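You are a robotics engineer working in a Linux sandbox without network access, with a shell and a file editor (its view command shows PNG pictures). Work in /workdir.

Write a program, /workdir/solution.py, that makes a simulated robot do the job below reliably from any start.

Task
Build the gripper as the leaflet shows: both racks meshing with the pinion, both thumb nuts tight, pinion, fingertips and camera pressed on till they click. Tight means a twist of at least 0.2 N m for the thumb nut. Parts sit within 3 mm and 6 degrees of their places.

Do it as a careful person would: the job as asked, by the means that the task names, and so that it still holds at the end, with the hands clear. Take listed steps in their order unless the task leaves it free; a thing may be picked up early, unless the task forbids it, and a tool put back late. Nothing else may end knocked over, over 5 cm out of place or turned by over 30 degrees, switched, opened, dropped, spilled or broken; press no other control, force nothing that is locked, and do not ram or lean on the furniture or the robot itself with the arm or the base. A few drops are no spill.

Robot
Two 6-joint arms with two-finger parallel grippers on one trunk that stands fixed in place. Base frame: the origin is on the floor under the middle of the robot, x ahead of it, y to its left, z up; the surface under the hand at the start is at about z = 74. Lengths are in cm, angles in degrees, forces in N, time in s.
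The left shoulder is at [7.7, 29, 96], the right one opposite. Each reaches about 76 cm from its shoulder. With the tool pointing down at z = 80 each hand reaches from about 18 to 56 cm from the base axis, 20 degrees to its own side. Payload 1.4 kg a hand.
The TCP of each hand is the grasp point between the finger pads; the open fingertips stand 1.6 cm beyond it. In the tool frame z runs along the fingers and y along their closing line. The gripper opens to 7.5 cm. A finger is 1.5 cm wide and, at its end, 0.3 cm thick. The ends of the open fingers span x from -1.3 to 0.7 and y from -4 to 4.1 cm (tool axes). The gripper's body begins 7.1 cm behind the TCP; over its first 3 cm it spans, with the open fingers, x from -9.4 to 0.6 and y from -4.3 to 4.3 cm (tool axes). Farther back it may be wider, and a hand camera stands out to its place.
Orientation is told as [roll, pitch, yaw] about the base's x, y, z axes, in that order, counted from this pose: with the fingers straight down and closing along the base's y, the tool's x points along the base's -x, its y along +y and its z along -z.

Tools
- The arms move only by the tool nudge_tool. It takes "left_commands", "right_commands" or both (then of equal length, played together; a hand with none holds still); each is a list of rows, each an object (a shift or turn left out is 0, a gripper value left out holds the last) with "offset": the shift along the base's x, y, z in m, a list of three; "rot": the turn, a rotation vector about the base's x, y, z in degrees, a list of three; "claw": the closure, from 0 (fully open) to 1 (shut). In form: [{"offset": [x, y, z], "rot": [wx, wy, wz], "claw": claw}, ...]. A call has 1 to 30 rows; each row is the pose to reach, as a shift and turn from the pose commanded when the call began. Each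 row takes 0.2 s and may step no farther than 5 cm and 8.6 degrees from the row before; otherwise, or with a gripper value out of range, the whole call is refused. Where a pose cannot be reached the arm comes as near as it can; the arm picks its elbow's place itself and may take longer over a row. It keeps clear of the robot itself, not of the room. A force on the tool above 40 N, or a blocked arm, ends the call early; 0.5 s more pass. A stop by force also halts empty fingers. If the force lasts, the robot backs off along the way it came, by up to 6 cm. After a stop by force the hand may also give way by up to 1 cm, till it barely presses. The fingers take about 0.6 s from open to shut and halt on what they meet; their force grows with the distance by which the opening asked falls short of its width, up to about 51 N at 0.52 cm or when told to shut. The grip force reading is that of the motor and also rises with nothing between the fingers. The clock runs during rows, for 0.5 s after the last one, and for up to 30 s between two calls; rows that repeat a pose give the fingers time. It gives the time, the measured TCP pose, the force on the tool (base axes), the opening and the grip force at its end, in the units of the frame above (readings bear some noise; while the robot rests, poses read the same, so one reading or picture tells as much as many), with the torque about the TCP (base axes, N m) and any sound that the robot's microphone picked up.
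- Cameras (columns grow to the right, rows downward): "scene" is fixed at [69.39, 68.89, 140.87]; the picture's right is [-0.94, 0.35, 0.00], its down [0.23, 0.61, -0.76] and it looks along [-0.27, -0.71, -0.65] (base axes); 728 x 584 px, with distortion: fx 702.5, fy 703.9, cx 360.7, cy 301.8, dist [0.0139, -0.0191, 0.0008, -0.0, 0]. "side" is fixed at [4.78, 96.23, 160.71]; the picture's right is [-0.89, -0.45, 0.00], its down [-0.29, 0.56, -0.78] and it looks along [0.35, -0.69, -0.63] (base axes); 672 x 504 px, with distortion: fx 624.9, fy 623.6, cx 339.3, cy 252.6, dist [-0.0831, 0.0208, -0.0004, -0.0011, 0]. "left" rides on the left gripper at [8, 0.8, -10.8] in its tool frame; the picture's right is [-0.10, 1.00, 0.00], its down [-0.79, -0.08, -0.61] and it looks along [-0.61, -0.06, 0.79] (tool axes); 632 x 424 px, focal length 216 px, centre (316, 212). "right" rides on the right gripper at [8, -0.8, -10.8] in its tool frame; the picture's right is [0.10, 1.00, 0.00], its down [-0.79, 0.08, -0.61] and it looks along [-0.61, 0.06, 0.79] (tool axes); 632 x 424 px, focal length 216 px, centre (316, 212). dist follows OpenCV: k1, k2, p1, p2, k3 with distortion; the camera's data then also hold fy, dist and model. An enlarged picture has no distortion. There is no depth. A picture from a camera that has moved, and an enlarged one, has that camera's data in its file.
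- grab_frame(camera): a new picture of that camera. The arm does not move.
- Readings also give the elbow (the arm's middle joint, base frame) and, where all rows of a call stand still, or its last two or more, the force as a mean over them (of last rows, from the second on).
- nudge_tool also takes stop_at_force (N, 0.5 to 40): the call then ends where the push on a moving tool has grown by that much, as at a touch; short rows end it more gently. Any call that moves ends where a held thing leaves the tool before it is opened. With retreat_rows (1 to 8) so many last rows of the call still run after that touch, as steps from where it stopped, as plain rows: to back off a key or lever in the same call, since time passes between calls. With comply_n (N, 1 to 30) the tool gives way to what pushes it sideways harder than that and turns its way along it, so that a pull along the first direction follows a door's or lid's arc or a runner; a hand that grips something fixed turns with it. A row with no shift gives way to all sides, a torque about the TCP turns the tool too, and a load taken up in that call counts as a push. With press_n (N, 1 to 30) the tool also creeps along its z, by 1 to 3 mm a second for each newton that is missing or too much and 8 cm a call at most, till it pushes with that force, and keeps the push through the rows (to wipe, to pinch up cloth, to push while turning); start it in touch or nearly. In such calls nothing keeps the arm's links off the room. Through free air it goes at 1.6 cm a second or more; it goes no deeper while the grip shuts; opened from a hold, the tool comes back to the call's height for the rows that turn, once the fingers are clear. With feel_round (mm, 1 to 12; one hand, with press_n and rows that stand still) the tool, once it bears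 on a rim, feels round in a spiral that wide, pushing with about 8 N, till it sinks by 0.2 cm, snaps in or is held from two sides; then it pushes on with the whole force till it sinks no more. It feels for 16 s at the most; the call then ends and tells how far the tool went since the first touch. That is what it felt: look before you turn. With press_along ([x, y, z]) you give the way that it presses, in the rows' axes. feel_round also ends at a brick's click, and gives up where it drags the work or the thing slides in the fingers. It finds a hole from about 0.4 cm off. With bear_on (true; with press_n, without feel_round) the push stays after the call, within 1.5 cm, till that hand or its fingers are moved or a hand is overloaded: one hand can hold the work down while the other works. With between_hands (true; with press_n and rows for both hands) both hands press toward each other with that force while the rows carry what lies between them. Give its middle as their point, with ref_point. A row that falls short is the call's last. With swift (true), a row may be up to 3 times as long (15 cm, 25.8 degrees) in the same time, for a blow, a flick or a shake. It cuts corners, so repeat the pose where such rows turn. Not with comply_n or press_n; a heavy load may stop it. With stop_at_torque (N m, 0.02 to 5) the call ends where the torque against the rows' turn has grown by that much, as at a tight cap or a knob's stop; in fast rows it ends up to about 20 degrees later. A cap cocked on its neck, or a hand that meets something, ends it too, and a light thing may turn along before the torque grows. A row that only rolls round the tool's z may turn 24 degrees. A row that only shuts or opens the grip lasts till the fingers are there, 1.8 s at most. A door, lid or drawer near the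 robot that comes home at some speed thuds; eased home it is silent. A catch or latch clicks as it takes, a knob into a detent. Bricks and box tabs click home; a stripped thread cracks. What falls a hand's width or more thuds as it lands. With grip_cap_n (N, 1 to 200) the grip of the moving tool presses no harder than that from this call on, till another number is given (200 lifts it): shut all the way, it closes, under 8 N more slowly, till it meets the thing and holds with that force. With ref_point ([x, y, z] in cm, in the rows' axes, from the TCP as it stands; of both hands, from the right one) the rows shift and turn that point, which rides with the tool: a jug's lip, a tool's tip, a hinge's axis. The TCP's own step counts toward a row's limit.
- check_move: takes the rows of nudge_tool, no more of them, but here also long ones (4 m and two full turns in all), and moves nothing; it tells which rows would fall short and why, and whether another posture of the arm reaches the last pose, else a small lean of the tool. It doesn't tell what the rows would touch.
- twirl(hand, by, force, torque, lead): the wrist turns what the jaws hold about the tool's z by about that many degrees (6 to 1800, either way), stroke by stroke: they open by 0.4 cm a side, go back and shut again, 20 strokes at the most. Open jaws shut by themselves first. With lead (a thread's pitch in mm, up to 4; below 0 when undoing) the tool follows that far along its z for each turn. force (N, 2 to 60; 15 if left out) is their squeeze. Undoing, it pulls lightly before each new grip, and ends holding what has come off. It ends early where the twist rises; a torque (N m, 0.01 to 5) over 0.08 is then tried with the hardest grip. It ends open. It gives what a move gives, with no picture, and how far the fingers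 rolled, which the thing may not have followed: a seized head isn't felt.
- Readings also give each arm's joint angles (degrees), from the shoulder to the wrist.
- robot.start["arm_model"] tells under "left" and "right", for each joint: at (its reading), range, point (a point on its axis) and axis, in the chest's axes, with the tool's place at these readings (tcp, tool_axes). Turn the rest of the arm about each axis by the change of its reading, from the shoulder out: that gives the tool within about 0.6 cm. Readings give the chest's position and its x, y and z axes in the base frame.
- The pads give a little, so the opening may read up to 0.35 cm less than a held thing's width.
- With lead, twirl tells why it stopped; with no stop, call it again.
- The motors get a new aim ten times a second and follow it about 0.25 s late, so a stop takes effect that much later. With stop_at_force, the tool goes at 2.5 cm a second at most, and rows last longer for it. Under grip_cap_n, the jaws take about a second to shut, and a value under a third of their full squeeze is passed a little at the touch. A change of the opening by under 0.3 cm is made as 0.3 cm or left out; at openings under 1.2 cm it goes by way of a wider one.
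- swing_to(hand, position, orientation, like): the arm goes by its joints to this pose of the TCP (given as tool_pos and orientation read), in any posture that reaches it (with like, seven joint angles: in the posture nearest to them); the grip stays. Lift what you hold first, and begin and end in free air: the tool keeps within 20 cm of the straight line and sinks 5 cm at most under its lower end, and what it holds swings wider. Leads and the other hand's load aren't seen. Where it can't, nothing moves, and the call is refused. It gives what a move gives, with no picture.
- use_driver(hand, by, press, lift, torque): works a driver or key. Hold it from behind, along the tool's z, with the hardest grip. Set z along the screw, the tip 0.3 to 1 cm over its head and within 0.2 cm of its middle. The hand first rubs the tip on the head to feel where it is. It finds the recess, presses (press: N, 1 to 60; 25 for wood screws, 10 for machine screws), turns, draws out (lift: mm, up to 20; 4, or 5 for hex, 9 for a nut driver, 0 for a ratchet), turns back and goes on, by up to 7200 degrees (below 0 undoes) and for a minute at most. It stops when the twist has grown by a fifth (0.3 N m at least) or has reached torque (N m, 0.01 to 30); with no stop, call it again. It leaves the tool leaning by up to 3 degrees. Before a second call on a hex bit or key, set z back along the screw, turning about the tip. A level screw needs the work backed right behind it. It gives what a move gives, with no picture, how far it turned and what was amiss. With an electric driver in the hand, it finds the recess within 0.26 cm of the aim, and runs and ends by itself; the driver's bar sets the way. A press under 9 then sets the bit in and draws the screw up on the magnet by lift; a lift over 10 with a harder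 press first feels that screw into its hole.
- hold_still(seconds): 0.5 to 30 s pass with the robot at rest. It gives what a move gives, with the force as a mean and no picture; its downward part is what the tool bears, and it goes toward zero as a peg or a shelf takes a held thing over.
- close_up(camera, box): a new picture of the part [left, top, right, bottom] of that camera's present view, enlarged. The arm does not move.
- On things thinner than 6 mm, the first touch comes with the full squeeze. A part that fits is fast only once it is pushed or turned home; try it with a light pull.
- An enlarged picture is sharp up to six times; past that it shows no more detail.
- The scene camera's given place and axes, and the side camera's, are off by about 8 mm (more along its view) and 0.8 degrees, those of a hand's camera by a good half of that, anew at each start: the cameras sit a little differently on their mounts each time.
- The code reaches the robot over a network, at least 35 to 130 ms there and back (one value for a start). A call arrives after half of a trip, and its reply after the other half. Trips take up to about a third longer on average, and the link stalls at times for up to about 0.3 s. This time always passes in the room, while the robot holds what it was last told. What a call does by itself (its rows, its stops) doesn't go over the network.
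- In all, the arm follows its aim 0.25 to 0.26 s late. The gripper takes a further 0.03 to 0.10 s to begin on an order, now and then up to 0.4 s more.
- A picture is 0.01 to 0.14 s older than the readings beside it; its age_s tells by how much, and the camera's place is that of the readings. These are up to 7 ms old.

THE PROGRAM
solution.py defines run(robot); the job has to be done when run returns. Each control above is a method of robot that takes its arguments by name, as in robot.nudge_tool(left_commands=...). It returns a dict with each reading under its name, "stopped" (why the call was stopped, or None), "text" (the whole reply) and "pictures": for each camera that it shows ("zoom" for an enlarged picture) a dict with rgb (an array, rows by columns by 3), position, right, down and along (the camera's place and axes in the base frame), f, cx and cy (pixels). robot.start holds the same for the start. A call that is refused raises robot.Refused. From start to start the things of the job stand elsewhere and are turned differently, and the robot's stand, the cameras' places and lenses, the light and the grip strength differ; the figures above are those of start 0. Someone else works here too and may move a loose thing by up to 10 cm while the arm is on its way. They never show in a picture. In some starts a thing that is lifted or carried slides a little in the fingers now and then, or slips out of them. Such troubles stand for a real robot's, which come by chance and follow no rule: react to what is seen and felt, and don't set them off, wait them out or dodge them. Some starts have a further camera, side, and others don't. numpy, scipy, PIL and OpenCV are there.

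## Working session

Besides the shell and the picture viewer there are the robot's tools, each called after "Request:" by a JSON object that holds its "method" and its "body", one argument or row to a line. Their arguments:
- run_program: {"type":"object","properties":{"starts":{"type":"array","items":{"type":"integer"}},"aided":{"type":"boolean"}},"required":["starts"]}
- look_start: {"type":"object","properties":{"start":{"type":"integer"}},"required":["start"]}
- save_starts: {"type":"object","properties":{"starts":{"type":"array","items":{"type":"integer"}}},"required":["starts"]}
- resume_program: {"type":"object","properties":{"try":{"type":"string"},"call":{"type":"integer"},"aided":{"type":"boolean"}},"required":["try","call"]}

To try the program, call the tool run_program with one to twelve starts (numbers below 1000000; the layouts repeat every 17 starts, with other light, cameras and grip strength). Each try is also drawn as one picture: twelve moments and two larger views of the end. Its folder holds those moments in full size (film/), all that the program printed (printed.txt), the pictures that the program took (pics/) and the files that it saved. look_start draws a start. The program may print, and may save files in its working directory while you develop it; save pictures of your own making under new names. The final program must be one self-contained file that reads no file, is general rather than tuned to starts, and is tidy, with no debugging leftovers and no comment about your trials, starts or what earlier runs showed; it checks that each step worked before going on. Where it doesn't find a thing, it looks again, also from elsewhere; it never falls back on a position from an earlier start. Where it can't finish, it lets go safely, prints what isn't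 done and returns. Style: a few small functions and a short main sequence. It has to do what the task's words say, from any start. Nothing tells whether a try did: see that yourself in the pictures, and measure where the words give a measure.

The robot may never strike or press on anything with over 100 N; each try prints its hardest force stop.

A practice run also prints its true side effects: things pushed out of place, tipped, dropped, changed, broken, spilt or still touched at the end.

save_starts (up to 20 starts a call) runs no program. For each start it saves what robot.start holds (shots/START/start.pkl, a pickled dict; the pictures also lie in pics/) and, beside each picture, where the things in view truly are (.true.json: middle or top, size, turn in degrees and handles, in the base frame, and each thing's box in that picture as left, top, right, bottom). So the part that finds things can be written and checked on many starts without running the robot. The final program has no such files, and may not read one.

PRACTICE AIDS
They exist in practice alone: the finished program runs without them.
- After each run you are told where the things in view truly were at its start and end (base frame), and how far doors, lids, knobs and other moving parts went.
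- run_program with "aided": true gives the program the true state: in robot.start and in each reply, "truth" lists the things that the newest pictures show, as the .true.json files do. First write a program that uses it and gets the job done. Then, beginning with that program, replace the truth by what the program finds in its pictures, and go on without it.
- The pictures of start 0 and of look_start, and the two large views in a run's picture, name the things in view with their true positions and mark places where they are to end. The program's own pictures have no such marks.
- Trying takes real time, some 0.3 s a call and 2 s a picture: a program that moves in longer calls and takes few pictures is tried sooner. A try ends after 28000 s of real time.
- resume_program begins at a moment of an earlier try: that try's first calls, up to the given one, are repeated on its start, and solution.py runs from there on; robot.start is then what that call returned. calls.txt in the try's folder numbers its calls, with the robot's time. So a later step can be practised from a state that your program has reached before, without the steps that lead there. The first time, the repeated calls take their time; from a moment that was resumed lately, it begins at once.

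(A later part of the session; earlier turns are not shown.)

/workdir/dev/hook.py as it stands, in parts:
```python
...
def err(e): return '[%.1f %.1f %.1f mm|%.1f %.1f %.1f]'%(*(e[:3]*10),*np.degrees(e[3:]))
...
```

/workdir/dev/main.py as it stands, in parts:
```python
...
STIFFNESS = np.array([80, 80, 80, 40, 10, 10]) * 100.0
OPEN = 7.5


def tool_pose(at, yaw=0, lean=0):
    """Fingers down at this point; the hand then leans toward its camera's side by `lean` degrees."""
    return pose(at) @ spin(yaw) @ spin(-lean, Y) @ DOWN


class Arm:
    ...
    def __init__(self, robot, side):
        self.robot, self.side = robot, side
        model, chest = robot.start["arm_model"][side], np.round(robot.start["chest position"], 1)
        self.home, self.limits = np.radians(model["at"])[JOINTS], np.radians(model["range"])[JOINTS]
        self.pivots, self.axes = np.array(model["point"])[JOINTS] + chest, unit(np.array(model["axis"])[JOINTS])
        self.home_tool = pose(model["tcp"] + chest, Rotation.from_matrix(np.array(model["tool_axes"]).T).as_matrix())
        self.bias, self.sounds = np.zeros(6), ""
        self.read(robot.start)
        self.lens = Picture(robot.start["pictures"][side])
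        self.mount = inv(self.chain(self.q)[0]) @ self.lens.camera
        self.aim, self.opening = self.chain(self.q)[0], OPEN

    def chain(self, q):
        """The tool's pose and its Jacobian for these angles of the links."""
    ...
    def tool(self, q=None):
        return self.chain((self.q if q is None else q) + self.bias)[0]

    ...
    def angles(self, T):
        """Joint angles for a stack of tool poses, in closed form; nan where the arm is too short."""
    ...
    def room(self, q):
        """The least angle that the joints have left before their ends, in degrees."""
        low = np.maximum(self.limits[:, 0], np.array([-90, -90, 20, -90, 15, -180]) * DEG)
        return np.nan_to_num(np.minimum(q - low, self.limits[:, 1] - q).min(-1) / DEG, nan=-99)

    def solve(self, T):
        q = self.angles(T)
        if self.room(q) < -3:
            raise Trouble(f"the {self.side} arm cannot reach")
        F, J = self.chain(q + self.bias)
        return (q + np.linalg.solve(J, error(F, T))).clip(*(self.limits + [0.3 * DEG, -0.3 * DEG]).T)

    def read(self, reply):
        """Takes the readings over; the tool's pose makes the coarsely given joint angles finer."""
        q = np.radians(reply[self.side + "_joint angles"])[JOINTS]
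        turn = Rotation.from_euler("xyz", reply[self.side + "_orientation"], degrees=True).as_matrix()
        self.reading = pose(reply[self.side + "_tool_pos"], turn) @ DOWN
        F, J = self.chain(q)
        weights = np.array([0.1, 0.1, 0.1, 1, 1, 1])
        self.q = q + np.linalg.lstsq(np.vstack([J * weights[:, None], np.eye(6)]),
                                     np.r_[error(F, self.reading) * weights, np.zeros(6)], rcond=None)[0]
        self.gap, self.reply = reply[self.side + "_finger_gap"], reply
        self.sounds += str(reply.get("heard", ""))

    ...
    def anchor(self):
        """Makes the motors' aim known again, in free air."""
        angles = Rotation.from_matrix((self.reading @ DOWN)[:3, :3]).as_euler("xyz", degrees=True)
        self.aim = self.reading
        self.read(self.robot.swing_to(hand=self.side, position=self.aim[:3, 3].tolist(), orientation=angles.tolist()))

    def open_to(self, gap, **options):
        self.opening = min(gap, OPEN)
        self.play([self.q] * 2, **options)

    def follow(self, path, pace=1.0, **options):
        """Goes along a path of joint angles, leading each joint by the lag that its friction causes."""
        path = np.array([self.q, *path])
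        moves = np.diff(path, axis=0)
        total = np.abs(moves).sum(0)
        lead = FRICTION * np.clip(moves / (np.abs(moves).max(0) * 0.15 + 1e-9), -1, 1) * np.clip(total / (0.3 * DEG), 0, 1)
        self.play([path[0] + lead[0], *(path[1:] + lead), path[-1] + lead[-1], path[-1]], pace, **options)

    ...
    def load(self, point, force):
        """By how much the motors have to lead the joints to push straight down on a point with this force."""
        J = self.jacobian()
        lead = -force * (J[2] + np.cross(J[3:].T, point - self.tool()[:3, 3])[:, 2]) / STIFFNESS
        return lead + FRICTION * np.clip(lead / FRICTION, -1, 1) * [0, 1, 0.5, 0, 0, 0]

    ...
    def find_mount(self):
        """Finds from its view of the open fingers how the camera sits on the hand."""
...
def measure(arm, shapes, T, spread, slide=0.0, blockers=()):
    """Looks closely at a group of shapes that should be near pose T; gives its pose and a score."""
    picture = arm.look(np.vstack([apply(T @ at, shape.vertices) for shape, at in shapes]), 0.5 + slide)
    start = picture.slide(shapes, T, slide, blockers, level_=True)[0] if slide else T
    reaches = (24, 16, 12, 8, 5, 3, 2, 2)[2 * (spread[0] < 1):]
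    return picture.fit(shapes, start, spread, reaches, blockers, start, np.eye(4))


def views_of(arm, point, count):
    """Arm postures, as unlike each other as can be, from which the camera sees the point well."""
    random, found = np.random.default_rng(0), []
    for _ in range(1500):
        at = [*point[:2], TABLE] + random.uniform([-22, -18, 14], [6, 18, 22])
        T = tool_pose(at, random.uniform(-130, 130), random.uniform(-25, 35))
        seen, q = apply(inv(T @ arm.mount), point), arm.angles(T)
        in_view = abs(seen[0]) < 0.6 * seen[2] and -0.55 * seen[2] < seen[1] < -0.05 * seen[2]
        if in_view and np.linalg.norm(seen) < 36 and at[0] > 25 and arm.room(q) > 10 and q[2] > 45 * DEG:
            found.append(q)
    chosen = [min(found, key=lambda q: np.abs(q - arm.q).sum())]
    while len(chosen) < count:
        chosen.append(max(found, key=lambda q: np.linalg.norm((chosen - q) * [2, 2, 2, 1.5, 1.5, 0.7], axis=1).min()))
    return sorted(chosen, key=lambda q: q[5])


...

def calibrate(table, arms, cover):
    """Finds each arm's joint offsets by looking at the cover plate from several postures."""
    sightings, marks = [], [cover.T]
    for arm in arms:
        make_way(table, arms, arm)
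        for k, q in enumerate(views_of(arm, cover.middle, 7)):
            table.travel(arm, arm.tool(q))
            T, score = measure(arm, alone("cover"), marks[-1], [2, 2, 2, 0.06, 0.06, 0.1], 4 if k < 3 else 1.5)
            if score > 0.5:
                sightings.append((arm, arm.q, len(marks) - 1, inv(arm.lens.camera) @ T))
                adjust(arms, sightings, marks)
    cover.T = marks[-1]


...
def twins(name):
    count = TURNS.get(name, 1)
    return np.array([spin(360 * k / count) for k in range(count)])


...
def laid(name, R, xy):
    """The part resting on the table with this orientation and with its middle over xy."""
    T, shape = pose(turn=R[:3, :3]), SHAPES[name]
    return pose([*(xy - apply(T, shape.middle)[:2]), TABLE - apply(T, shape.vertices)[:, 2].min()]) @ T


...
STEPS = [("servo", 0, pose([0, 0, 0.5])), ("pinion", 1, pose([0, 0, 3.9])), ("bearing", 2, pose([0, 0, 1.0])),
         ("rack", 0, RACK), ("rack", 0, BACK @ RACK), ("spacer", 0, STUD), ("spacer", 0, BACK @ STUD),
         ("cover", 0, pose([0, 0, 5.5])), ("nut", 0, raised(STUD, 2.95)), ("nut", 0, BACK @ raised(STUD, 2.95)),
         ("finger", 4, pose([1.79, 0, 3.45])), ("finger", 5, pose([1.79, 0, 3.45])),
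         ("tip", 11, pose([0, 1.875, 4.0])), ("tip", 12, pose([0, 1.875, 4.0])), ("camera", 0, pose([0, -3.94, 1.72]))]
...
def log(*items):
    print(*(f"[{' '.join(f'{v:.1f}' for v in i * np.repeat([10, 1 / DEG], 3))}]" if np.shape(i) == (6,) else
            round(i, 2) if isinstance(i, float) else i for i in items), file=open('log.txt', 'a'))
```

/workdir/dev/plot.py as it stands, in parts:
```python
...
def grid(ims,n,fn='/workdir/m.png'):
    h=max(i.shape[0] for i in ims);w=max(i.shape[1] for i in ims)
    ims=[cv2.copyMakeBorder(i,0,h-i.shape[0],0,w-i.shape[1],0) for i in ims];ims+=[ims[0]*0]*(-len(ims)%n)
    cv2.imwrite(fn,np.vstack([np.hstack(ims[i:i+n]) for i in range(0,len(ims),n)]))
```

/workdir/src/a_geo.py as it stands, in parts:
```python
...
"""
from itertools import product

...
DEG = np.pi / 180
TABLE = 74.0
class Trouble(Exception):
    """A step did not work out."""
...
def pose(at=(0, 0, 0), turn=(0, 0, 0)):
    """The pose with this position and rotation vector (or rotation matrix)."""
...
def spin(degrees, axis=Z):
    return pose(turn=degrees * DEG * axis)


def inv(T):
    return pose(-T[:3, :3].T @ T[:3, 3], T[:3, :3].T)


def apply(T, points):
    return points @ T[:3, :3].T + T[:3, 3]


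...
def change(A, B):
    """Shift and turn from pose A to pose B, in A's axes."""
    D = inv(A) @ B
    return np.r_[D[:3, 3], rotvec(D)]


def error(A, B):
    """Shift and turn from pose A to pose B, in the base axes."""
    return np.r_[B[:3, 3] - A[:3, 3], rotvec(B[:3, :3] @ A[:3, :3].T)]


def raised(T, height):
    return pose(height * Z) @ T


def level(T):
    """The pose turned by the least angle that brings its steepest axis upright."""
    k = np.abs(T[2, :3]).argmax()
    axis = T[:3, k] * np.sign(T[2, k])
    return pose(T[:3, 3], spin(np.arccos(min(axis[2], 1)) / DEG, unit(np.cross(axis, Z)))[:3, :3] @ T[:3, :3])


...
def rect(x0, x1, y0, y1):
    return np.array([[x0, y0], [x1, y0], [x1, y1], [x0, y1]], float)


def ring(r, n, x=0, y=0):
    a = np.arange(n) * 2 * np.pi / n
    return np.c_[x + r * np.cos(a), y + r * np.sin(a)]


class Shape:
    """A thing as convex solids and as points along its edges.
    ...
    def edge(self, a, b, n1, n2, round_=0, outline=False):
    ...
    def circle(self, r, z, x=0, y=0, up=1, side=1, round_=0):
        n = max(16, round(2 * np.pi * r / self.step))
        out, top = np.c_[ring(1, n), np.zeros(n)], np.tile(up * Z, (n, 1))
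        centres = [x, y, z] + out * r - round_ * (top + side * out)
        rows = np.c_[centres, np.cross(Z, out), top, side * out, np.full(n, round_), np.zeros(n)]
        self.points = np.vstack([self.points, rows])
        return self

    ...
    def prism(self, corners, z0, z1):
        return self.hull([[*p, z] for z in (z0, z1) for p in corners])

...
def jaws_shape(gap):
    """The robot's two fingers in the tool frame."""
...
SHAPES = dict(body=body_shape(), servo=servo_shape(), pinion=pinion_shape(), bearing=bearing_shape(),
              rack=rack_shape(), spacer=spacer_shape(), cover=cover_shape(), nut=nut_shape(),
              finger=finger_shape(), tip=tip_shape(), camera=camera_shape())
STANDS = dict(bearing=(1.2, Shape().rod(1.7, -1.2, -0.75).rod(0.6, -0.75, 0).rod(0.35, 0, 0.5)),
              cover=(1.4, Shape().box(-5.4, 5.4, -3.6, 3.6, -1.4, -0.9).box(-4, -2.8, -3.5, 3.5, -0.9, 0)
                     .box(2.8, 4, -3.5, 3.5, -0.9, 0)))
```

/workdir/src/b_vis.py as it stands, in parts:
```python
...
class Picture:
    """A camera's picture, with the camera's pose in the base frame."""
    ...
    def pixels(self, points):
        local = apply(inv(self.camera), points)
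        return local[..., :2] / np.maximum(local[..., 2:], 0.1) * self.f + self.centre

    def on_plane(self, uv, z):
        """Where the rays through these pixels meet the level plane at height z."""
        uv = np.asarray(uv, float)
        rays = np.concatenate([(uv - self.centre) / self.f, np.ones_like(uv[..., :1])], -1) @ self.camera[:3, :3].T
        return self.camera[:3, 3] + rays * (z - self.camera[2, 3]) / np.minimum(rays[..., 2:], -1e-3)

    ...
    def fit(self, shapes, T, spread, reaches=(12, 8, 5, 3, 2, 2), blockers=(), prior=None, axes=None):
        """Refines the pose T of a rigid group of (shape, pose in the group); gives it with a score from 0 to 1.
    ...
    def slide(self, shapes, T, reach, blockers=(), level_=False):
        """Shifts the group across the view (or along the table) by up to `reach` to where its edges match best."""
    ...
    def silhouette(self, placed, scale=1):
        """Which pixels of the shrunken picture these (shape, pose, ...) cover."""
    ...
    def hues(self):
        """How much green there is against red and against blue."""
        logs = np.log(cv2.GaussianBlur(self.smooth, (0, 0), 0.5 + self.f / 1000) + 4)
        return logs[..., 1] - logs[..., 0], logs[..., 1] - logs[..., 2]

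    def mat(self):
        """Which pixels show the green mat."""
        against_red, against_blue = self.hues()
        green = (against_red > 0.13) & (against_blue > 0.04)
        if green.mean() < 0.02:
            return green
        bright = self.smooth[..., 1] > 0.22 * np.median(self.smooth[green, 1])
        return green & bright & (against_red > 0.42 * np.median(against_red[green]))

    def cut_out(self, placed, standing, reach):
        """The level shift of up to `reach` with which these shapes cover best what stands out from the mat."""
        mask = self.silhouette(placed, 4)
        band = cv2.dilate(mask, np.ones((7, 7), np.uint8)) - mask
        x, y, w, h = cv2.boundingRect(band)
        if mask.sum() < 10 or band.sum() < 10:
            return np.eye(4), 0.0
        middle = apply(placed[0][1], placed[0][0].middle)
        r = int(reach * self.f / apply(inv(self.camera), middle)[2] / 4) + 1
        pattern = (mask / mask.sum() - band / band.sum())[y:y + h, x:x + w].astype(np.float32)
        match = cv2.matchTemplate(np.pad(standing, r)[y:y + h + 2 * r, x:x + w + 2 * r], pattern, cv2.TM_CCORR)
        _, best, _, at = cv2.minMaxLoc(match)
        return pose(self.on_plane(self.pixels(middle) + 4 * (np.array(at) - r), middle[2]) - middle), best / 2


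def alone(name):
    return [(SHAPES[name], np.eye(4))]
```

```bash
cd /workdir
cat > src/d_world.py <<'E'
# ---------------------------------------------------------------- what stands on the table

# The board that carries the arms, with the room that the robot keeps from it.
PLANK = Shape().prism(rect(-15, 17.6, -53, 53), 81.7, 93.3)
CELL = 0.5
GRID = np.stack(np.meshgrid(np.arange(0, 100, CELL), np.arange(-80, 80, CELL), [TABLE], indexing="ij"), -1)[:, :, 0]


def hand_points(gap):
    """Points on the hand, its camera and its wrist in the tool frame, and the room that each needs."""
    points = []
    for z in (1.55, 1.0, 0.4, -0.3, -1.2, -2.2, -3.2, -4.3, -5.6, -7.1):
        back = np.interp(z, (-5.6, -4.3, -1.2, 1.55), (-9.4, -4.33, -2.57, -0.6))
        thick = np.interp(z, (-5.6, -4.3, -1.2, 1.55), (2.6, 2.0, 0.76, 0.28))
        for x, k in product(np.linspace(back, 0.66, int((0.66 - back) / (0.75 - 0.1 * z)) + 2), (1, -1)):
            points += [(x, k * (gap / 2 + t), z) for t in (0, thick)]
    points += product(np.linspace(-9.4, 0.6, 8), np.linspace(-4.6, 4.6, 7), (-7.1,))
    points += [(-4.4 + x, y, z) for z in range(-9, -25, -2) for x, y in ring(4.8, 14)]
    down, along = np.array([-0.79, 0, -0.61]), np.array([-0.61, 0, 0.79])
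    points += [[8, y, -10.8] + a * down + b * along for y, a, b in product((-2, -0.7, 0.7, 2), (-1.2, 0, 1.2), (0, -2.3))]
    points += [(x, 0, -12) for x in range(1, 8)]
    points = np.array(points)
    return points, np.clip(0.07 * (1.55 - points[:, 2]), 0, 0.6)


OPEN_HAND = hand_points(OPEN)[0]


def off_plank(T):
    """How far the hand at this pose keeps from where the robot would stop it."""
    return PLANK.distance(apply(T, OPEN_HAND)).min()


class Thing:
    """A part or a stand, with its pose."""

    def __init__(self, name, T, shape=None):
        self.name, self.T, self.shape = name, T, shape or SHAPES[name]

    @property
    def middle(self):
        return apply(self.T, self.shape.middle)

    @property
    def top(self):
        return apply(self.T, self.shape.vertices)[:, 2].max()


class Table:
    """The loose parts, the body with the parts built in so far, and whatever else is in the way."""

    def __init__(self, arms):
        self.arms, self.loose, self.stands = arms, [], []
        self.body, self.built = None, [("body", np.eye(4))]
        self.mat, self.heights = np.ones(GRID.shape[:2], np.uint8), np.zeros(GRID.shape[:2])

    def things(self, but=None):
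        built = [Thing(name, self.body @ at) for name, at in self.built] if self.body is not None else []
        return [thing for thing in self.loose + self.stands + built if thing is not but]

    def blockers(self, point, but=None):
        """The things that may hide something near the point."""
        return [(thing.shape, thing.T, 0.1) for thing in self.things(but)
                if np.linalg.norm(thing.middle - point) < 16 and thing not in self.stands]

    def assembly(self):
        return [(SHAPES[name], at) for name, at in self.built]

    def seat(self):
        """Where the next part of the leaflet goes, in the base frame."""
        _, parent, at = STEPS[len(self.built) - 1]
        return self.body @ self.built[parent][1] @ at

    def cell(self, points):
        index = np.round((points[..., :2] - GRID[0, 0, :2]) / CELL).astype(int).clip(0, np.array(self.mat.shape) - 1)
        return index[..., 0], index[..., 1]

    def chart(self, pictures):
        """Maps the mat; what stands beyond it, like the leaflet, is taken to rise steeply from its edge."""
        green = np.max([picture.on_grid(picture.mat(), GRID) for picture in pictures], 0) > 0.5
        green = cv2.morphologyEx(green.astype(np.uint8), cv2.MORPH_OPEN, np.ones((3, 3)))
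        self.mat = cv2.morphologyEx(green, cv2.MORPH_CLOSE, cv2.getStructuringElement(cv2.MORPH_ELLIPSE, (27, 27)))
        beyond = cv2.distanceTransform(1 - self.mat, cv2.DIST_L2, 3) * CELL
        self.heights = (2.5 * beyond).clip(0, 25) * (GRID[..., 0] > 48)

    def clearance(self, points, room, things):
        """How much more than the room they need the points keep from the table and from these things."""
        least = (points[:, 2] - room - TABLE - self.heights[self.cell(points)]).min() + 0.1
        for thing in things:
            near = np.linalg.norm(points - thing.middle, axis=1) < thing.shape.radius + 3
            if near.any():
                least = min(least, (thing.shape.distance(apply(inv(thing.T), points[near])) - room[near]).min())
        return least

    def travel(self, arm, T):
        """Takes the hand with its load to pose T, in an arc just high enough to clear all things."""
        points, room = hand_points(max(arm.gap, arm.opening))
        if arm.held:
            extra = apply(arm.held.T, arm.held.shape.points[::6, :3])
            points, room = np.vstack([points, extra]), np.r_[room, np.zeros(len(extra))]
        things, goal, ways = self.things(), arm.solve(T), []
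        needed = min(2.0, *(self.clearance(apply(end, points), room, things) - 0.3 for end in (arm.tool(), T)))
        aside = min(0.3, off_plank(arm.tool()) - 0.1, off_plank(T) - 0.1)
        lowest = min(arm.tool()[2, 3], T[2, 3])
        for height in lowest + np.array([0, 2, 4, 7, 10, 14, 18, 22]):
            corners = [arm.q, arm.lifted(arm.q, height), arm.lifted(goal, height), goal]
            path = [a + (b - a) * s for a, b in zip(corners, corners[1:]) if np.any(a != b)
                    for s in np.linspace(0, 1, int((np.abs(b - a) * [1.5, 1.5, 1, 1, 1, 0.6]).max() / (4.5 * DEG)) + 2)[1:]]
            spare = min((min(self.clearance(apply(at, points), room, things) - needed, off_plank(at) - aside)
                         for at in map(arm.tool, path)), default=1)
            ways.append((spare, path or [goal]))
            if spare > 0:
                break
        log("travel", arm.side, len(ways), ways[-1][0]) if ways[-1][0] <= 0 else None
        arm.follow(max(ways, key=lambda way: way[0])[1])
        if arm.adrift:
            arm.anchor()

    def make_way(self, worker=None):
        """Sends every arm but the worker to its own side, clear of the work."""
        for arm in self.arms:
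            side = 1 if arm.side == "left" else -1
            away = tool_pose([20, side * 54, TABLE + 24], side * 60, 10)
            if arm is not worker and np.linalg.norm(arm.tool()[:3, 3] - away[:3, 3]) > 8:
                self.travel(arm, away)
E
cat > src/e_find.py <<'E'
# ---------------------------------------------------------------- finding things

SIDES = [np.eye(4), spin(90, X), spin(90, Y), spin(-90, X), spin(-90, Y), spin(180, X)]
LAID_OUT = dict(tip=SIDES[2], camera=SIDES[1])
OVERVIEWS = dict(left=[(29, 22, -12), (44, 22, 12), (44, 46, 12), (29, 46, -12)],
                 right=[(29, -2, -12), (44, -2, 12), (44, -26, 12), (29, -26, -12)])


def measure(arm, shapes, T, spread, slide=0.0, blockers=()):
    """Looks closely at a group of shapes that should be near pose T; gives its pose and a score."""
    picture = arm.look(np.vstack([apply(T @ at, shape.vertices) for shape, at in shapes]), 0.5 + slide)
    start = picture.slide(shapes, T, slide, blockers, level_=True)[0] if slide else T
    reaches = (24, 16, 12, 8, 5, 3, 2, 2)[2 * (spread[0] < 1):]
    return picture.fit(shapes, start, spread, reaches, blockers, start, np.eye(4))


def calibration_views(table, arm, point, count):
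    """Arm postures, as unlike each other as can be, from which the camera sees the point well."""
    random, found, (points, room) = np.random.default_rng(0), [], hand_points(OPEN)
    for _ in range(2500):
        at = [*point[:2], TABLE] + random.uniform([-22, -18, 14], [6, 18, 22])
        T = tool_pose(at, random.uniform(-130, 130), random.uniform(-25, 35))
        seen = apply(inv(T @ arm.mount), point)
        if abs(seen[0]) < 0.6 * seen[2] and -0.55 * seen[2] < seen[1] < -0.05 * seen[2] and np.linalg.norm(seen) < 38:
            q = arm.angles(T)
            if arm.room(q) > 10 and 45 * DEG < q[2] < 130 * DEG and off_plank(T) > 2 and table.clearance(apply(T, points), room, []) > 7:
                found.append(q)
    chosen = sorted(found, key=lambda q: np.abs(q - arm.q).sum())[:1]
    while 0 < len(chosen) < count:
        chosen.append(max(found, key=lambda q: np.linalg.norm((chosen - q) * [2, 2, 2, 1.5, 1.5, 0.7], axis=1).min()))
    return chosen[:1] + sorted(chosen[1:], key=lambda q: q[5])


def adjust(arms, sightings, mark):
    """Fits the joints' offsets and the mark's place to sightings: (arm, angles, the mark's pose in the camera)."""
    def placed(x):
        return pose([*x[12:14], 0]) @ mark @ spin(x[14])

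    def misfit(x):
        bias, place = dict(zip(arms, x[:12].reshape(2, 6))), placed(x)
        misses = [change(place, arm.chain(q + bias[arm])[0] @ arm.mount @ seen) / np.repeat([0.12, 0.3 * DEG], 3)
                  for arm, q, seen in sightings]
        return np.concatenate([*misses, x[:12] / (2 * DEG), x[12:] / 10])
    x = least_squares(misfit, np.r_[arms[0].bias, arms[1].bias, 0, 0, 0], loss="soft_l1", x_scale="jac").x
    arms[0].bias, arms[1].bias = x[:6], x[6:12]
    return placed(x)


def calibrate(table, cover):
    """Finds each arm's joint offsets by looking at the cover plate from several postures."""
    sightings = []
    for arm in table.arms[::-1]:
        table.make_way(arm)
        seen = 0
        for q in calibration_views(table, arm, cover.middle, 8):
            table.travel(arm, arm.tool(q))
            T, score = measure(arm, alone("cover"), cover.T, [2, 2, 2, 0.06, 0.06, 0.1], 4 if seen < 3 else 1.5)
            log("calibrate", arm.side, score, error(cover.T, T))
            if score > 0.5:
                seen += 1
                sightings.append((arm, arm.q, inv(arm.lens.camera) @ T))
                cover.T = adjust(table.arms, sightings, cover.T)
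        if seen < 3:
            raise Trouble(f"the {arm.side} hand's camera does not make out the cover plate")


def spot_cover(pictures):
    """The cover plate, as the best match among the orange patches that have the mat round them."""
    found = []
    for picture in pictures:
        against_red, against_blue = picture.hues()
        orange = ((against_red < -0.35) & (against_blue > 0.1)).astype(np.uint8)
        for outline in cv2.findContours(orange, cv2.RETR_EXTERNAL, cv2.CHAIN_APPROX_SIMPLE)[0]:
            flat = picture.on_plane(outline[:, 0], TABLE + 2)[:, :2].astype(np.float32)
            if 50 < cv2.contourArea(flat) < 130:
                found += recognise(picture, np.array([*cv2.minAreaRect(flat)[0], TABLE]), ["cover"], [], loose=1.5)[:1]
    if not found:
        raise Trouble("the cover plate is not to be seen")
    return max(found, key=lambda guess: guess[0])[1]


def same_way(name, A, B):
    """Whether a part looks about the same in these two orientations."""
    return np.abs(A[:3, :3] @ twins(name)[:, :3, :3] - B[:3, :3]).max((1, 2)).min() < 0.2


def orientations(name, fallen):
    found = []
    for side, yaw in product(SIDES if fallen else [LAID_OUT.get(name, SIDES[0])], range(0, 360, 15)):
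        if not any(same_way(name, spin(yaw) @ side, other) for other in found):
            found.append(spin(yaw) @ side)
    return found


def recognise(picture, point, names, blockers, fallen=False, loose=0.4):
    """Tries these parts on what stands out from the mat near the point; gives (evidence, thing), the best first."""
    scale = 4 if picture.f > 400 else 2
    standing = cv2.resize(1 - 2 * picture.mat().astype(np.float32), picture.size // scale, interpolation=cv2.INTER_AREA)
    standing *= 1 - picture.silhouette([*picture.blockers, *blockers], scale)
    rough, found = [], []
    for name in names:
        height, stand = STANDS[name] if name in STANDS and not fallen else (0, None)
        shapes = [shape for shape in (SHAPES[name], stand) if shape]
        for R in orientations(name, fallen):
            T = raised(laid(name, R, point[:2]), height)
            rough.append((*picture.cut_out(shapes, T, standing, 3), name, shapes))
    rough.sort(key=lambda guess: -guess[1])
    for k, (T, match, name, shapes) in enumerate(rough):
        if match > 0.5 * rough[0][1] and sum(guess[2] == name for guess in rough[:k]) < (14 if name == "tip" else 6) * (1 + 2 * fallen):
            middle, tilt = apply(T, shapes[0].middle), 0.1 if fallen else 0.05 * loose
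            starts = [pose(middle) @ spin(turn) @ pose(-middle) @ T for turn in ((-5, 0, 5) if shapes[0].radius > 3 else (0,))]
            T = max((picture.slide(alone(name), start, 1.2, blockers, True) for start in starts), key=lambda slid: slid[1])[0]
            T, score = picture.fit(alone(name), T, [0.5, 0.5, loose, tilt, tilt, 0.2], (12, 8, 5, 3, 2, 2), blockers, axes=np.eye(4))
            if score > 0.3:
                match = max(picture.cut_out(shapes, T, standing, 0)[1], 0)
                found.append((picture.evidence(shapes[0], T, blockers) * match, Thing(name, T)))
    return sorted(found, key=lambda guess: -guess[0])


def viewpoint(table, point, used):
    """An arm and a pose for a close look at the point, from another side than along the used rays."""
    options, (points, room) = [], hand_points(OPEN)
    views = list(product(range(-150, 151, 25), (28, 40, 52), (12, 25), (28, 35, 44)))
    rays = np.array([apply(spin(yaw) @ spin(-tilt, Y), -Z) for yaw, tilt, _, _ in views])
    tools = np.array([tool_pose(point - ray * distance, yaw, tilt - off) @ pose([-8, 0, 10.8])
                      for ray, (yaw, tilt, off, distance) in zip(rays, views)])
    for arm in table.arms:
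        q = arm.angles(tools)
        cost = [distance / 12 + abs(tilt - 40) / 30 for _, tilt, _, distance in views] + 0.3 * np.abs(q - arm.q).sum(1)
        cost += sum(6 * (rays @ ray - 0.4).clip(0) for ray in used)
        usable = (arm.room(q) > 6) & (q[:, 2] < 135 * DEG) & (tools[:, 2, 3] > TABLE + 12)
        options += [(cost[k], arm, tools[k], rays[k]) for k in np.flatnonzero(usable)]
    for _, arm, T, ray in sorted(options, key=lambda option: option[0]):
        sight = point - ray * np.arange(3, 20.0)[:, None]
        if (off_plank(T) > 1 and table.clearance(apply(T, points), room, table.things()) > 3
                and table.clearance(sight, np.zeros(len(sight)), table.things()) > 0.7 and PLANK.distance(sight).min() > -2):
            return arm, T, ray
    raise Trouble("there is no view of that place")


def identify(table, point, size, names, fallen=False):
    """Looks at what stands near the point, from further sides while in doubt; gives the part or None."""
    rays, tally = [], []
    for look in range(3):
        arm, T, ray = viewpoint(table, point, rays)
        rays.append(ray)
        table.make_way(arm)
        table.travel(arm, T)
        picture = arm.look(point + size * np.array([X, -X, Y, -Y, 0.8 * Z]), 1.5)
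        found = recognise(picture, point, names, table.blockers(point), fallen)
        log("identify", point.round(1), size, [(thing.name, round(float(evidence), 1)) for evidence, thing in found[:2]])
        if not found or found[0][0] < 1.6:
            if look:
                break
            continue
        point, counted = found[0][1].middle, []
        for evidence, thing in found:
            if np.linalg.norm(thing.middle - point) < 1.5:
                entry = next((e for e in tally if e[1].name == thing.name and same_way(thing.name, e[1].T, thing.T)), None)
                if entry is None:
                    tally.append(entry := [0, thing])
                if not any(entry is other for other in counted):
                    entry[:] = entry[0] + evidence, thing
                    counted.append(entry)
        tally.sort(key=lambda entry: -entry[0])
        if tally[0][0] - (tally[1][0] if tally[1:] else 0) > 1.5:
            break
    return tally[0][1] if tally else None


def unknown_spots(table, pictures):
    """Where on the mat the pictures agree on something that is not a known thing: the middles and sizes."""
    seen = taken = 0
    for picture in pictures:
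        known = picture.silhouette([*picture.blockers, *((thing.shape, thing.T) for thing in table.things())])
        clear = 1 - cv2.dilate(known, np.ones((9, 9), np.uint8))
        seen += picture.on_grid(clear, GRID + 0.7 * Z)
        taken += picture.on_grid(clear & ~picture.mat(), GRID + 0.7 * Z)
    share = taken / (seen + 0.2 * len(pictures) ** 0.5) * cv2.erode(table.mat, np.ones((5, 5))) * (GRID[..., 0] < 74)
    count, labels = cv2.connectedComponents((share > 0.52).astype(np.uint8))
    patches = [GRID[labels == k] + 0.7 * Z for k in range(1, count)]
    return [(patch.mean(0), np.linalg.norm(patch - patch.mean(0), axis=1).max() + 1.5) for patch in patches if len(patch) > 2]


def missing(table):
    wanted = Counter(["body"] * (table.body is None) + [step[0] for step in STEPS[len(table.built) - 1:]])
    return list(wanted - Counter(thing.name for thing in table.loose))


def explore(table, pictures, fallen=False):
    """Identifies the unknown spots of these pictures, until no part is missing or no spot is left."""
    tried, here = [], pictures[-1].camera[:3, 3]
    while missing(table):
        spots = [(point, size) for point, size in unknown_spots(table, pictures)
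                 if all(np.linalg.norm(point - other) > 1.5 for other in tried)]
        if not spots:
            return
        here, size = min(spots, key=lambda spot: np.linalg.norm((spot[0] - here) * [0.5, 1, 0]) - 0.5 * spot[0][1])
        tried.append(here)
        try:
            thing = identify(table, here, min(size, 9), missing(table) if fallen else list(SHAPES), fallen)
        except Trouble:
            continue
        if thing:
            table.loose.append(thing)
            if thing.name in STANDS and not fallen:
                table.stands.append(Thing("stand", thing.T, STANDS[thing.name][1]))
            if np.linalg.norm(thing.middle - here) > 1.5 + thing.shape.radius / 2:
                tried.pop()


def overview(table):
    """Whole pictures of the table from above, each with the arm and its joint angles."""
    views = []
    for arm in table.arms:
        table.make_way(arm)
        for x, y, lean in OVERVIEWS[arm.side]:
            table.travel(arm, tool_pose([x, y, TABLE + 20], 0, lean))
            views.append((arm, arm.q, arm.look()))
    return views


def survey(table):
    """Calibrates the arms and finds all parts."""
    if not all(arm.find_mount() or arm.find_mount() for arm in table.arms):
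        raise Trouble("a hand's camera does not make out the fingers")
    views = overview(table)
    pictures = [picture for _, _, picture in views]
    table.chart(pictures)
    cover = spot_cover(pictures)
    cover.T = raised(level(cover.T), TABLE + STANDS["cover"][0] - cover.T[2, 3])
    calibrate(table, cover)
    table.loose.append(cover)
    table.stands.append(Thing("stand", cover.T, STANDS["cover"][1]))
    for arm, q, picture in views:
        picture.camera, picture.blockers = arm.tool(q) @ arm.mount, [(jaws_shape(OPEN), arm.tool(q), 0.04)]
    table.chart(pictures)
    explore(table, pictures)
E
python3 - <<'E'
p='/workdir/src/b_vis.py';s=open(p).read()
a=s.index('    def cut_out');b=s.index('def alone')
s=s[:a]+'''    def on_grid(self, mask, points):
        """The mask's values where these points show in it; 0 outside the picture."""
        return cv2.remap(mask.astype(np.float32), self.pixels(points).clip(-9, 9999).astype(np.float32), None, cv2.INTER_LINEAR)

    def cut_out(self, shapes, T, standing, reach):
        """Shifts the shapes along the table by up to `reach`, to where they cover best what stands out from it."""
        scale = self.size[0] // standing.shape[1]
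        mask = self.silhouette([(shape, T) for shape in shapes], scale)
        band = cv2.dilate(mask, np.ones((7, 7), np.uint8)) - mask
        x, y, w, h = cv2.boundingRect(band)
        if mask.sum() < 10 or band.sum() < 10:
            return T, 0.0
        middle = apply(T, shapes[0].middle)
        r = int(reach * self.f / apply(inv(self.camera), middle)[2] / scale) + 1
        pattern = (mask / mask.sum() - band / band.sum())[y:y + h, x:x + w].astype(np.float32)
        match = cv2.matchTemplate(np.pad(standing, r)[y:y + h + 2 * r, x:x + w + 2 * r], pattern, cv2.TM_CCORR)
        _, best, _, at = cv2.minMaxLoc(match)
        return pose(self.on_plane(self.pixels(middle) + scale * (np.array(at) - r), middle[2]) - middle) @ T, best / 2


'''+s[b:]
s=s.replace('''        against_red, against_blue = self.hues()
        green = (against_red > 0.13) & (against_blue > 0.04)
        if green.mean() < 0.02:
            return green
        bright = self.smooth[..., 1] > 0.22 * np.median(self.smooth[green, 1])
        return green & bright & (against_red > 0.42 * np.median(against_red[green]))
''','''        if "mat" not in self.maps:
            against_red, against_blue = self.hues()
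            green = self.maps["mat"] = (against_red > 0.13) & (against_blue > 0.04)
            if green.mean() > 0.02:
                bright = self.smooth[..., 1] > 0.22 * np.median(self.smooth[green, 1])
                green &= bright & (against_red > 0.42 * np.median(against_red[green]))
        return self.maps["mat"]
''')
open(p,'w').write(s)
p='/workdir/src/a_geo.py';s=open(p).read()
s=s.replace("from itertools import product","from collections import Counter\nfrom itertools import product")
open(p,'w').write(s)
p='/workdir/src/c_arm.py';s=open(p).read()
s=s.replace('''        self.bias, self.sounds = np.zeros(6), ""
''','''        self.bias, self.sounds, self.held, self.adrift = np.zeros(6), "", None, False
''')
s=s.replace('''        self.read(self.robot.swing_to(hand=self.side, position=self.aim[:3, 3].tolist(), orientation=angles.tolist()))
''','''        try:
            self.read(self.robot.swing_to(hand=self.side, position=self.aim[:3, 3].tolist(), orientation=angles.tolist()))
            self.adrift = False
        except self.robot.Refused:
            self.adrift = True
''')
s=s.replace('''    def read(self, reply):''','''    def lifted(self, q, height):
        """A posture near q with the tool at least this high, as far as the arm's length allows."""
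        goal, weights = self.tool(q), np.array([1, 1, 3, 6, 6, 6])
        if goal[2, 3] > height - 0.1:
            return q
        goal[2, 3] = height
        for _ in range(6):
            T, J = self.chain(q + self.bias)
            q = q + np.linalg.lstsq(np.vstack([J * weights[:, None], 6 * np.eye(6)]),
                                    np.r_[error(T, goal) * weights, np.zeros(6)], rcond=None)[0]
            q = q.clip(np.maximum(self.limits[:, 0] + DEG, LOWEST), self.limits[:, 1] - DEG)
        return q

    def read(self, reply):''')
s=s.replace('''        low = np.maximum(self.limits[:, 0], np.array([-90, -90, 20, -90, 15, -180]) * DEG)
''','''        low = np.maximum(self.limits[:, 0], LOWEST)
''')
s=s.replace("OPEN = 7.5\n","LOWEST = np.array([-90, -90, 20, -90, 15, -180]) * DEG\nOPEN = 7.5\n")
open(p,'w').write(s)
E
python3 build.py; cd dev; cat > p11.py <<'E'
from hook import *
from main import *
from plot import grid
import sys
ims=[]
for s in (0,1,2,3,4,5,6,9,10,11,12,13,14,15):
    S=pickle.load(open(f'/workdir/data/s{s}.pkl','rb'));tb=Table([]);P=[]
    for w in S['wide']:
        p=Picture(w['pic'],w['raw']);p.blockers=[(jaws_shape(7.5),w['raw']@inv(w['pic'] and inv(w['tool'])@Picture(w['pic']).camera),.04)];P.append(p)
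    t=time.time();c=spot_cover(P);Tc=[T for n,T in S['things'] if n=='cover'][0]
    print(s,'cover',err(min((error(Tc@w,c.T) for w in twins('cover')),key=lambda e:abs(e[5]))),'%.1fs'%(time.time()-t),end=' ')
    P=[]
    for w in S['wide']:
        p=Picture(w['pic']);p.blockers=[(jaws_shape(7.5),w['tool'],.04)];P.append(p)
    tb.chart(P);sp=unknown_spots(tb,P);C=[apply(T,SHAPES[n].middle) for n,T in S['things']]
    D=cdist([x[0][:2] for x in sp],np.array(C)[:,:2])
    print(len(sp),'missed',[(S['things'][k][0],D[:,k].min().round(1)) for k in np.flatnonzero(D.min(0)>2)],'extra',[(sp[k][0][:2].round(0).tolist(),round(sp[k][1],1)) for k in np.flatnonzero(D.min(1)>2)])
    im=np.dstack([tb.heights*10,tb.mat*120,tb.mat*0]).astype(np.uint8)
    for c in C: cv2.circle(im,tuple(map(int,tb.cell(c)[::-1])),1,(255,255,255),-1)
    for c,r in sp: cv2.circle(im,tuple(map(int,tb.cell(c)[::-1])),int(r*2),(0,255,255))
    ims.append(im[::-1,::-1])
grid(ims,4)
E
python3 p11.py
```

```text
0 cover [3.6 18.0 3.2 mm|1.8 -2.9 2.8] 3.2s 25 missed [] extra [([63.0, -53.0], np.float64(14.2)), ([57.0, 9.0], np.float64(2.2)), ([61.0, -15.0], np.float64(4.2)), ([69.0, 64.0], np.float64(7.6)), ([70.0, -17.0], np.float64(6.8)), ([70.0, 2.0], np.float64(2.0)), ([73.0, 22.0], np.float64(4.2)), ([73.0, -43.0], np.float64(2.4)), ([73.0, -39.0], np.float64(4.2))]
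1 cover [26.2 10.6 13.0 mm|4.9 -1.9 -4.2] 2.5s 25 missed [] extra [([50.0, 78.0], np.float64(29.8)), ([54.0, -42.0], np.float64(5.2)), ([60.0, -2.0], np.float64(2.0)), ([67.0, -41.0], np.float64(3.2)), ([66.0, -7.0], np.float64(4.2)), ([70.0, 34.0], np.float64(8.1)), ([71.0, -12.0], np.float64(4.6)), ([72.0, -40.0], np.float64(3.0)), ([73.0, -26.0], np.float64(5.9))]
2 cover [-21.1 -3.5 0.8 mm|-0.3 -0.0 -3.0] 1.2s 28 missed [] extra [([47.0, 67.0], np.float64(4.2)), ([66.0, 67.0], np.float64(15.2)), ([67.0, 42.0], np.float64(22.3)), ([55.0, 24.0], np.float64(2.0)), ([56.0, 16.0], np.float64(2.2)), ([56.0, 18.0], np.float64(2.0)), ([58.0, 6.0], np.float64(2.0)), ([58.0, 8.0], np.float64(2.0)), ([60.0, 1.0], np.float64(2.2)), ([69.0, -10.0], np.float64(11.8)), ([60.0, -2.0], np.float64(2.2)), ([68.0, -41.0], np.float64(13.3))]
3 cover [-34.4 21.4 -11.3 mm|2.3 1.5 -5.2] 2.2s 22 missed [('spacer', np.float64(11.7))] extra [([60.0, -14.0], np.float64(2.3)), ([67.0, 19.0], np.float64(18.0)), ([69.0, 59.0], np.float64(7.2)), ([68.0, -18.0], np.float64(21.1)), ([70.0, -58.0], np.float64(4.8)), ([71.0, -41.0], np.float64(5.4)), ([70.0, -47.0], np.float64(3.2))]
4 cover [-8.8 -3.7 -0.2 mm|0.8 1.2 -0.9] 2.1s 24 missed [('servo', np.float64(3.6)), ('rack', np.float64(4.1)), ('tip', np.float64(2.4))] extra [([46.0, 33.0], np.float64(9.4)), ([64.0, 71.0], np.float64(13.6)), ([63.0, -12.0], np.float64(2.3)), ([68.0, 24.0], np.float64(2.2)), ([68.0, 26.0], np.float64(2.0)), ([69.0, 31.0], np.float64(5.4)), ([70.0, 4.0], np.float64(2.8)), ([69.0, 10.0], np.float64(2.2)), ([71.0, -5.0], np.float64(5.8)), ([73.0, -46.0], np.float64(2.0)), ([73.0, 35.0], np.float64(2.1))]
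5 cover [28.6 14.2 -1.6 mm|-1.0 0.2 5.3] 2.8s 22 missed [] extra [([68.0, -48.0], np.float64(10.9)), ([69.0, -15.0], np.float64(9.3)), ([70.0, 69.0], np.float64(5.5)), ([69.0, 18.0], np.float64(3.0)), ([71.0, 26.0], np.float64(5.9)), ([73.0, -35.0], np.float64(7.6))]
6 cover [9.7 1.7 0.4 mm|-0.3 -1.6 -0.0] 2.1s 22 missed [] extra [([62.0, -24.0], np.float64(2.1)), ([71.0, 74.0], np.float64(11.3)), ([68.0, -8.0], np.float64(21.3)), ([70.0, -46.0], np.float64(7.9)), ([70.0, 21.0], np.float64(7.2)), ([73.0, -31.0], np.float64(4.1))]
9 cover [15.1 1.0 1.0 mm|-0.9 -1.5 2.4] 2.9s 24 missed [] extra [([50.0, 78.0], np.float64(27.3)), ([68.0, -40.0], np.float64(8.6)), ([68.0, 16.0], np.float64(2.5)), ([69.0, 22.0], np.float64(5.6)), ([69.0, 39.0], np.float64(10.7)), ([71.0, 3.0], np.float64(5.5)), ([69.0, 10.0], np.float64(3.0)), ([74.0, -24.0], np.float64(2.5))]
10 cover [-5.6 4.7 11.3 mm|-4.0 4.5 6.8] 2.7s 23 missed [] extra [([57.0, -39.0], np.float64(5.2)), ([60.0, 48.0], np.float64(4.0)), ([60.0, 7.0], np.float64(2.5)), ([65.0, -20.0], np.float64(4.6)), ([69.0, -30.0], np.float64(12.7)), ([70.0, 54.0], np.float64(8.4)), ([70.0, 80.0], np.float64(4.5))]
11 cover [-29.3 17.7 -15.3 mm|2.4 0.3 -3.0] 2.3s 20 missed [('servo', np.float64(4.8)), ('body', np.float64(2.2))] extra [([43.0, 61.0], np.float64(2.2)), ([61.0, 60.0], np.float64(14.4)), ([63.0, 4.0], np.float64(9.9)), ([70.0, -10.0], np.float64(15.5)), ([71.0, -58.0], np.float64(5.3)), ([73.0, 12.0], np.float64(5.0))]
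12 cover [40.5 -21.9 13.6 mm|-2.3 -4.7 1.7] 1.7s 22 missed [('servo', np.float64(8.6)), ('spacer', np.float64(10.1))] extra [([65.0, 76.0], np.float64(12.5)), ([64.0, -45.0], np.float64(2.0)), ([70.0, -44.0], np.float64(6.4)), ([68.0, -17.0], np.float64(9.4)), ([66.0, -0.0], np.float64(5.4)), ([66.0, 10.0], np.float64(4.5)), ([69.0, 24.0], np.float64(7.0)), ([73.0, -29.0], np.float64(7.3))]
13 cover [-13.7 17.5 -1.5 mm|0.2 3.5 2.1] 1.8s 22 missed [('spacer', np.float64(7.3))] extra [([54.0, 65.0], np.float64(3.8)), ([60.0, 64.0], np.float64(2.5)), ([68.0, -9.0], np.float64(12.8)), ([69.0, 64.0], np.float64(7.1)), ([69.0, -54.0], np.float64(5.8)), ([71.0, 38.0], np.float64(8.5)), ([72.0, -41.0], np.float64(11.4))]
14 cover [1.3 4.4 -1.3 mm|0.2 -1.1 -0.9] 2.4s 21 missed [('cover', np.float64(5.9)), ('body', np.float64(6.5))] extra [([51.0, 14.0], np.float64(16.8)), ([66.0, -38.0], np.float64(11.7)), ([60.0, -14.0], np.float64(2.0)), ([72.0, 79.0], np.float64(3.7)), ([72.0, 2.0], np.float64(4.9)), ([73.0, 18.0], np.float64(2.5)), ([74.0, 22.0], np.float64(2.0))]
15 cover [-12.5 5.0 0.2 mm|-2.0 -0.0 1.1] 3.1s 21 missed [('servo', np.float64(5.6)), ('spacer', np.float64(6.7)), ('body', np.float64(3.8))] extra [([53.0, 77.0], np.float64(24.3)), ([59.0, 17.0], np.float64(11.7)), ([60.0, -14.0], np.float64(4.2)), ([68.0, -42.0], np.float64(7.1)), ([72.0, 21.0], np.float64(2.0)), ([72.0, 26.0], np.float64(2.2)), ([72.0, 40.0], np.float64(10.3)), ([73.0, 6.0], np.float64(3.9))]
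```

View /workdir/m.png

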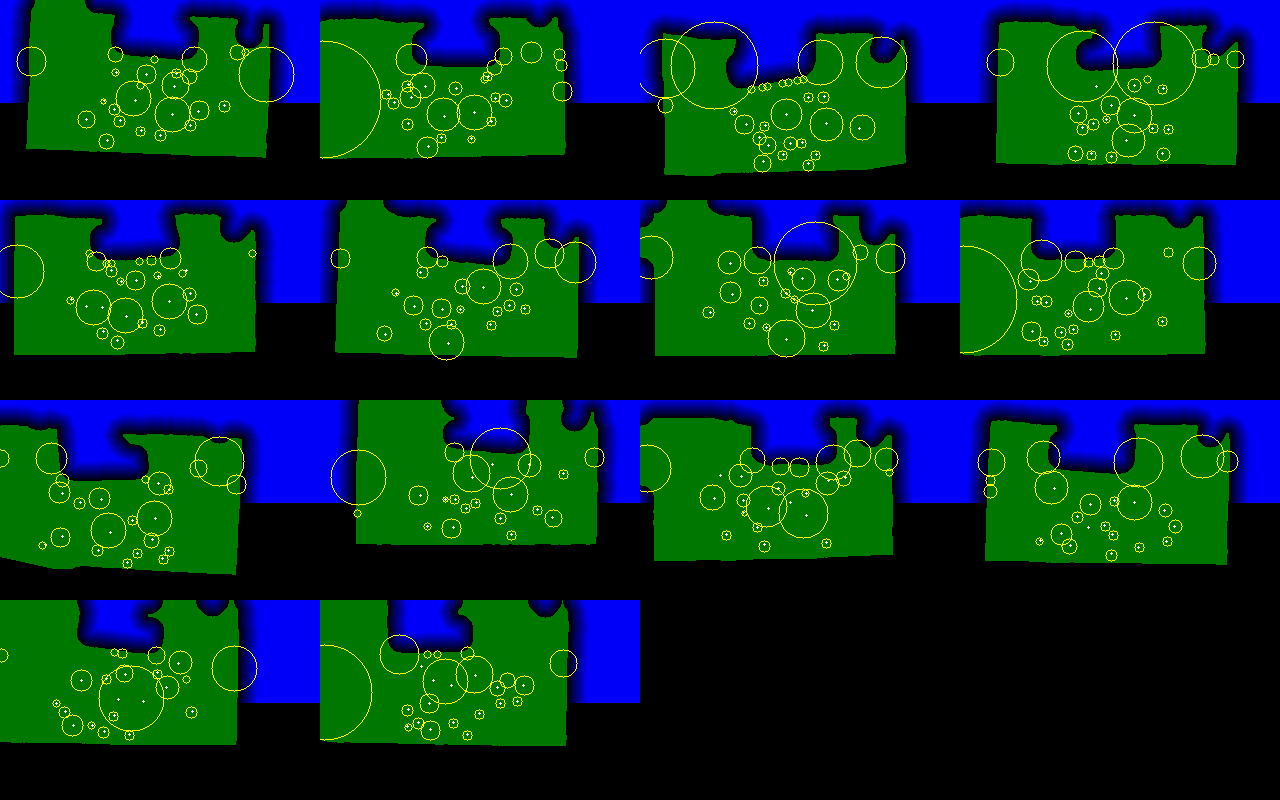

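```bash
cd /workdir/dev; cat > p12.py <<'E'
from hook import *
from main import *
from plot import grid
import sys
ims=[]
for s in (3,12,13,15,11,4):
    S=pickle.load(open(f'/workdir/data/s{s}.pkl','rb'));tb=Table([]);P=[]
    for w in S['wide']:
        p=Picture(w['pic']);p.blockers=[(jaws_shape(7.5),w['tool'],.04)];P.append(p)
    tb.chart(P);C=[apply(T,SHAPES[n].middle) for n,T in S['things']]
    seen = taken = 0
    for picture in P:
        known = picture.silhouette([*picture.blockers])
        clear = 1 - cv2.dilate(known, np.ones((9, 9), np.uint8))
        w=1/(np.linalg.norm(GRID-picture.camera[:3,3],axis=-1)/35).clip(1)**4
        seen += picture.on_grid(clear, GRID + 0.8 * Z)*w
        taken += picture.on_grid(clear & cv2.dilate((~picture.mat()).astype(np.uint8),np.ones((3,3))), GRID + 0.8 * Z)*w
    share = taken / (seen + 0.05)
    im=cv2.resize(cv2.applyColorMap((share*255).astype(np.uint8),cv2.COLORMAP_JET),None,fx=3,fy=3,interpolation=cv2.INTER_NEAREST)
    for c in C: cv2.circle(im,tuple(int(3*v+1) for v in tb.cell(c)[::-1]),2,(255,255,255),-1)
    ims.append(im[90:480,200:850][::-1,::-1])
grid(ims,2)
E
python3 p12.py
```

```text
(no output)
```

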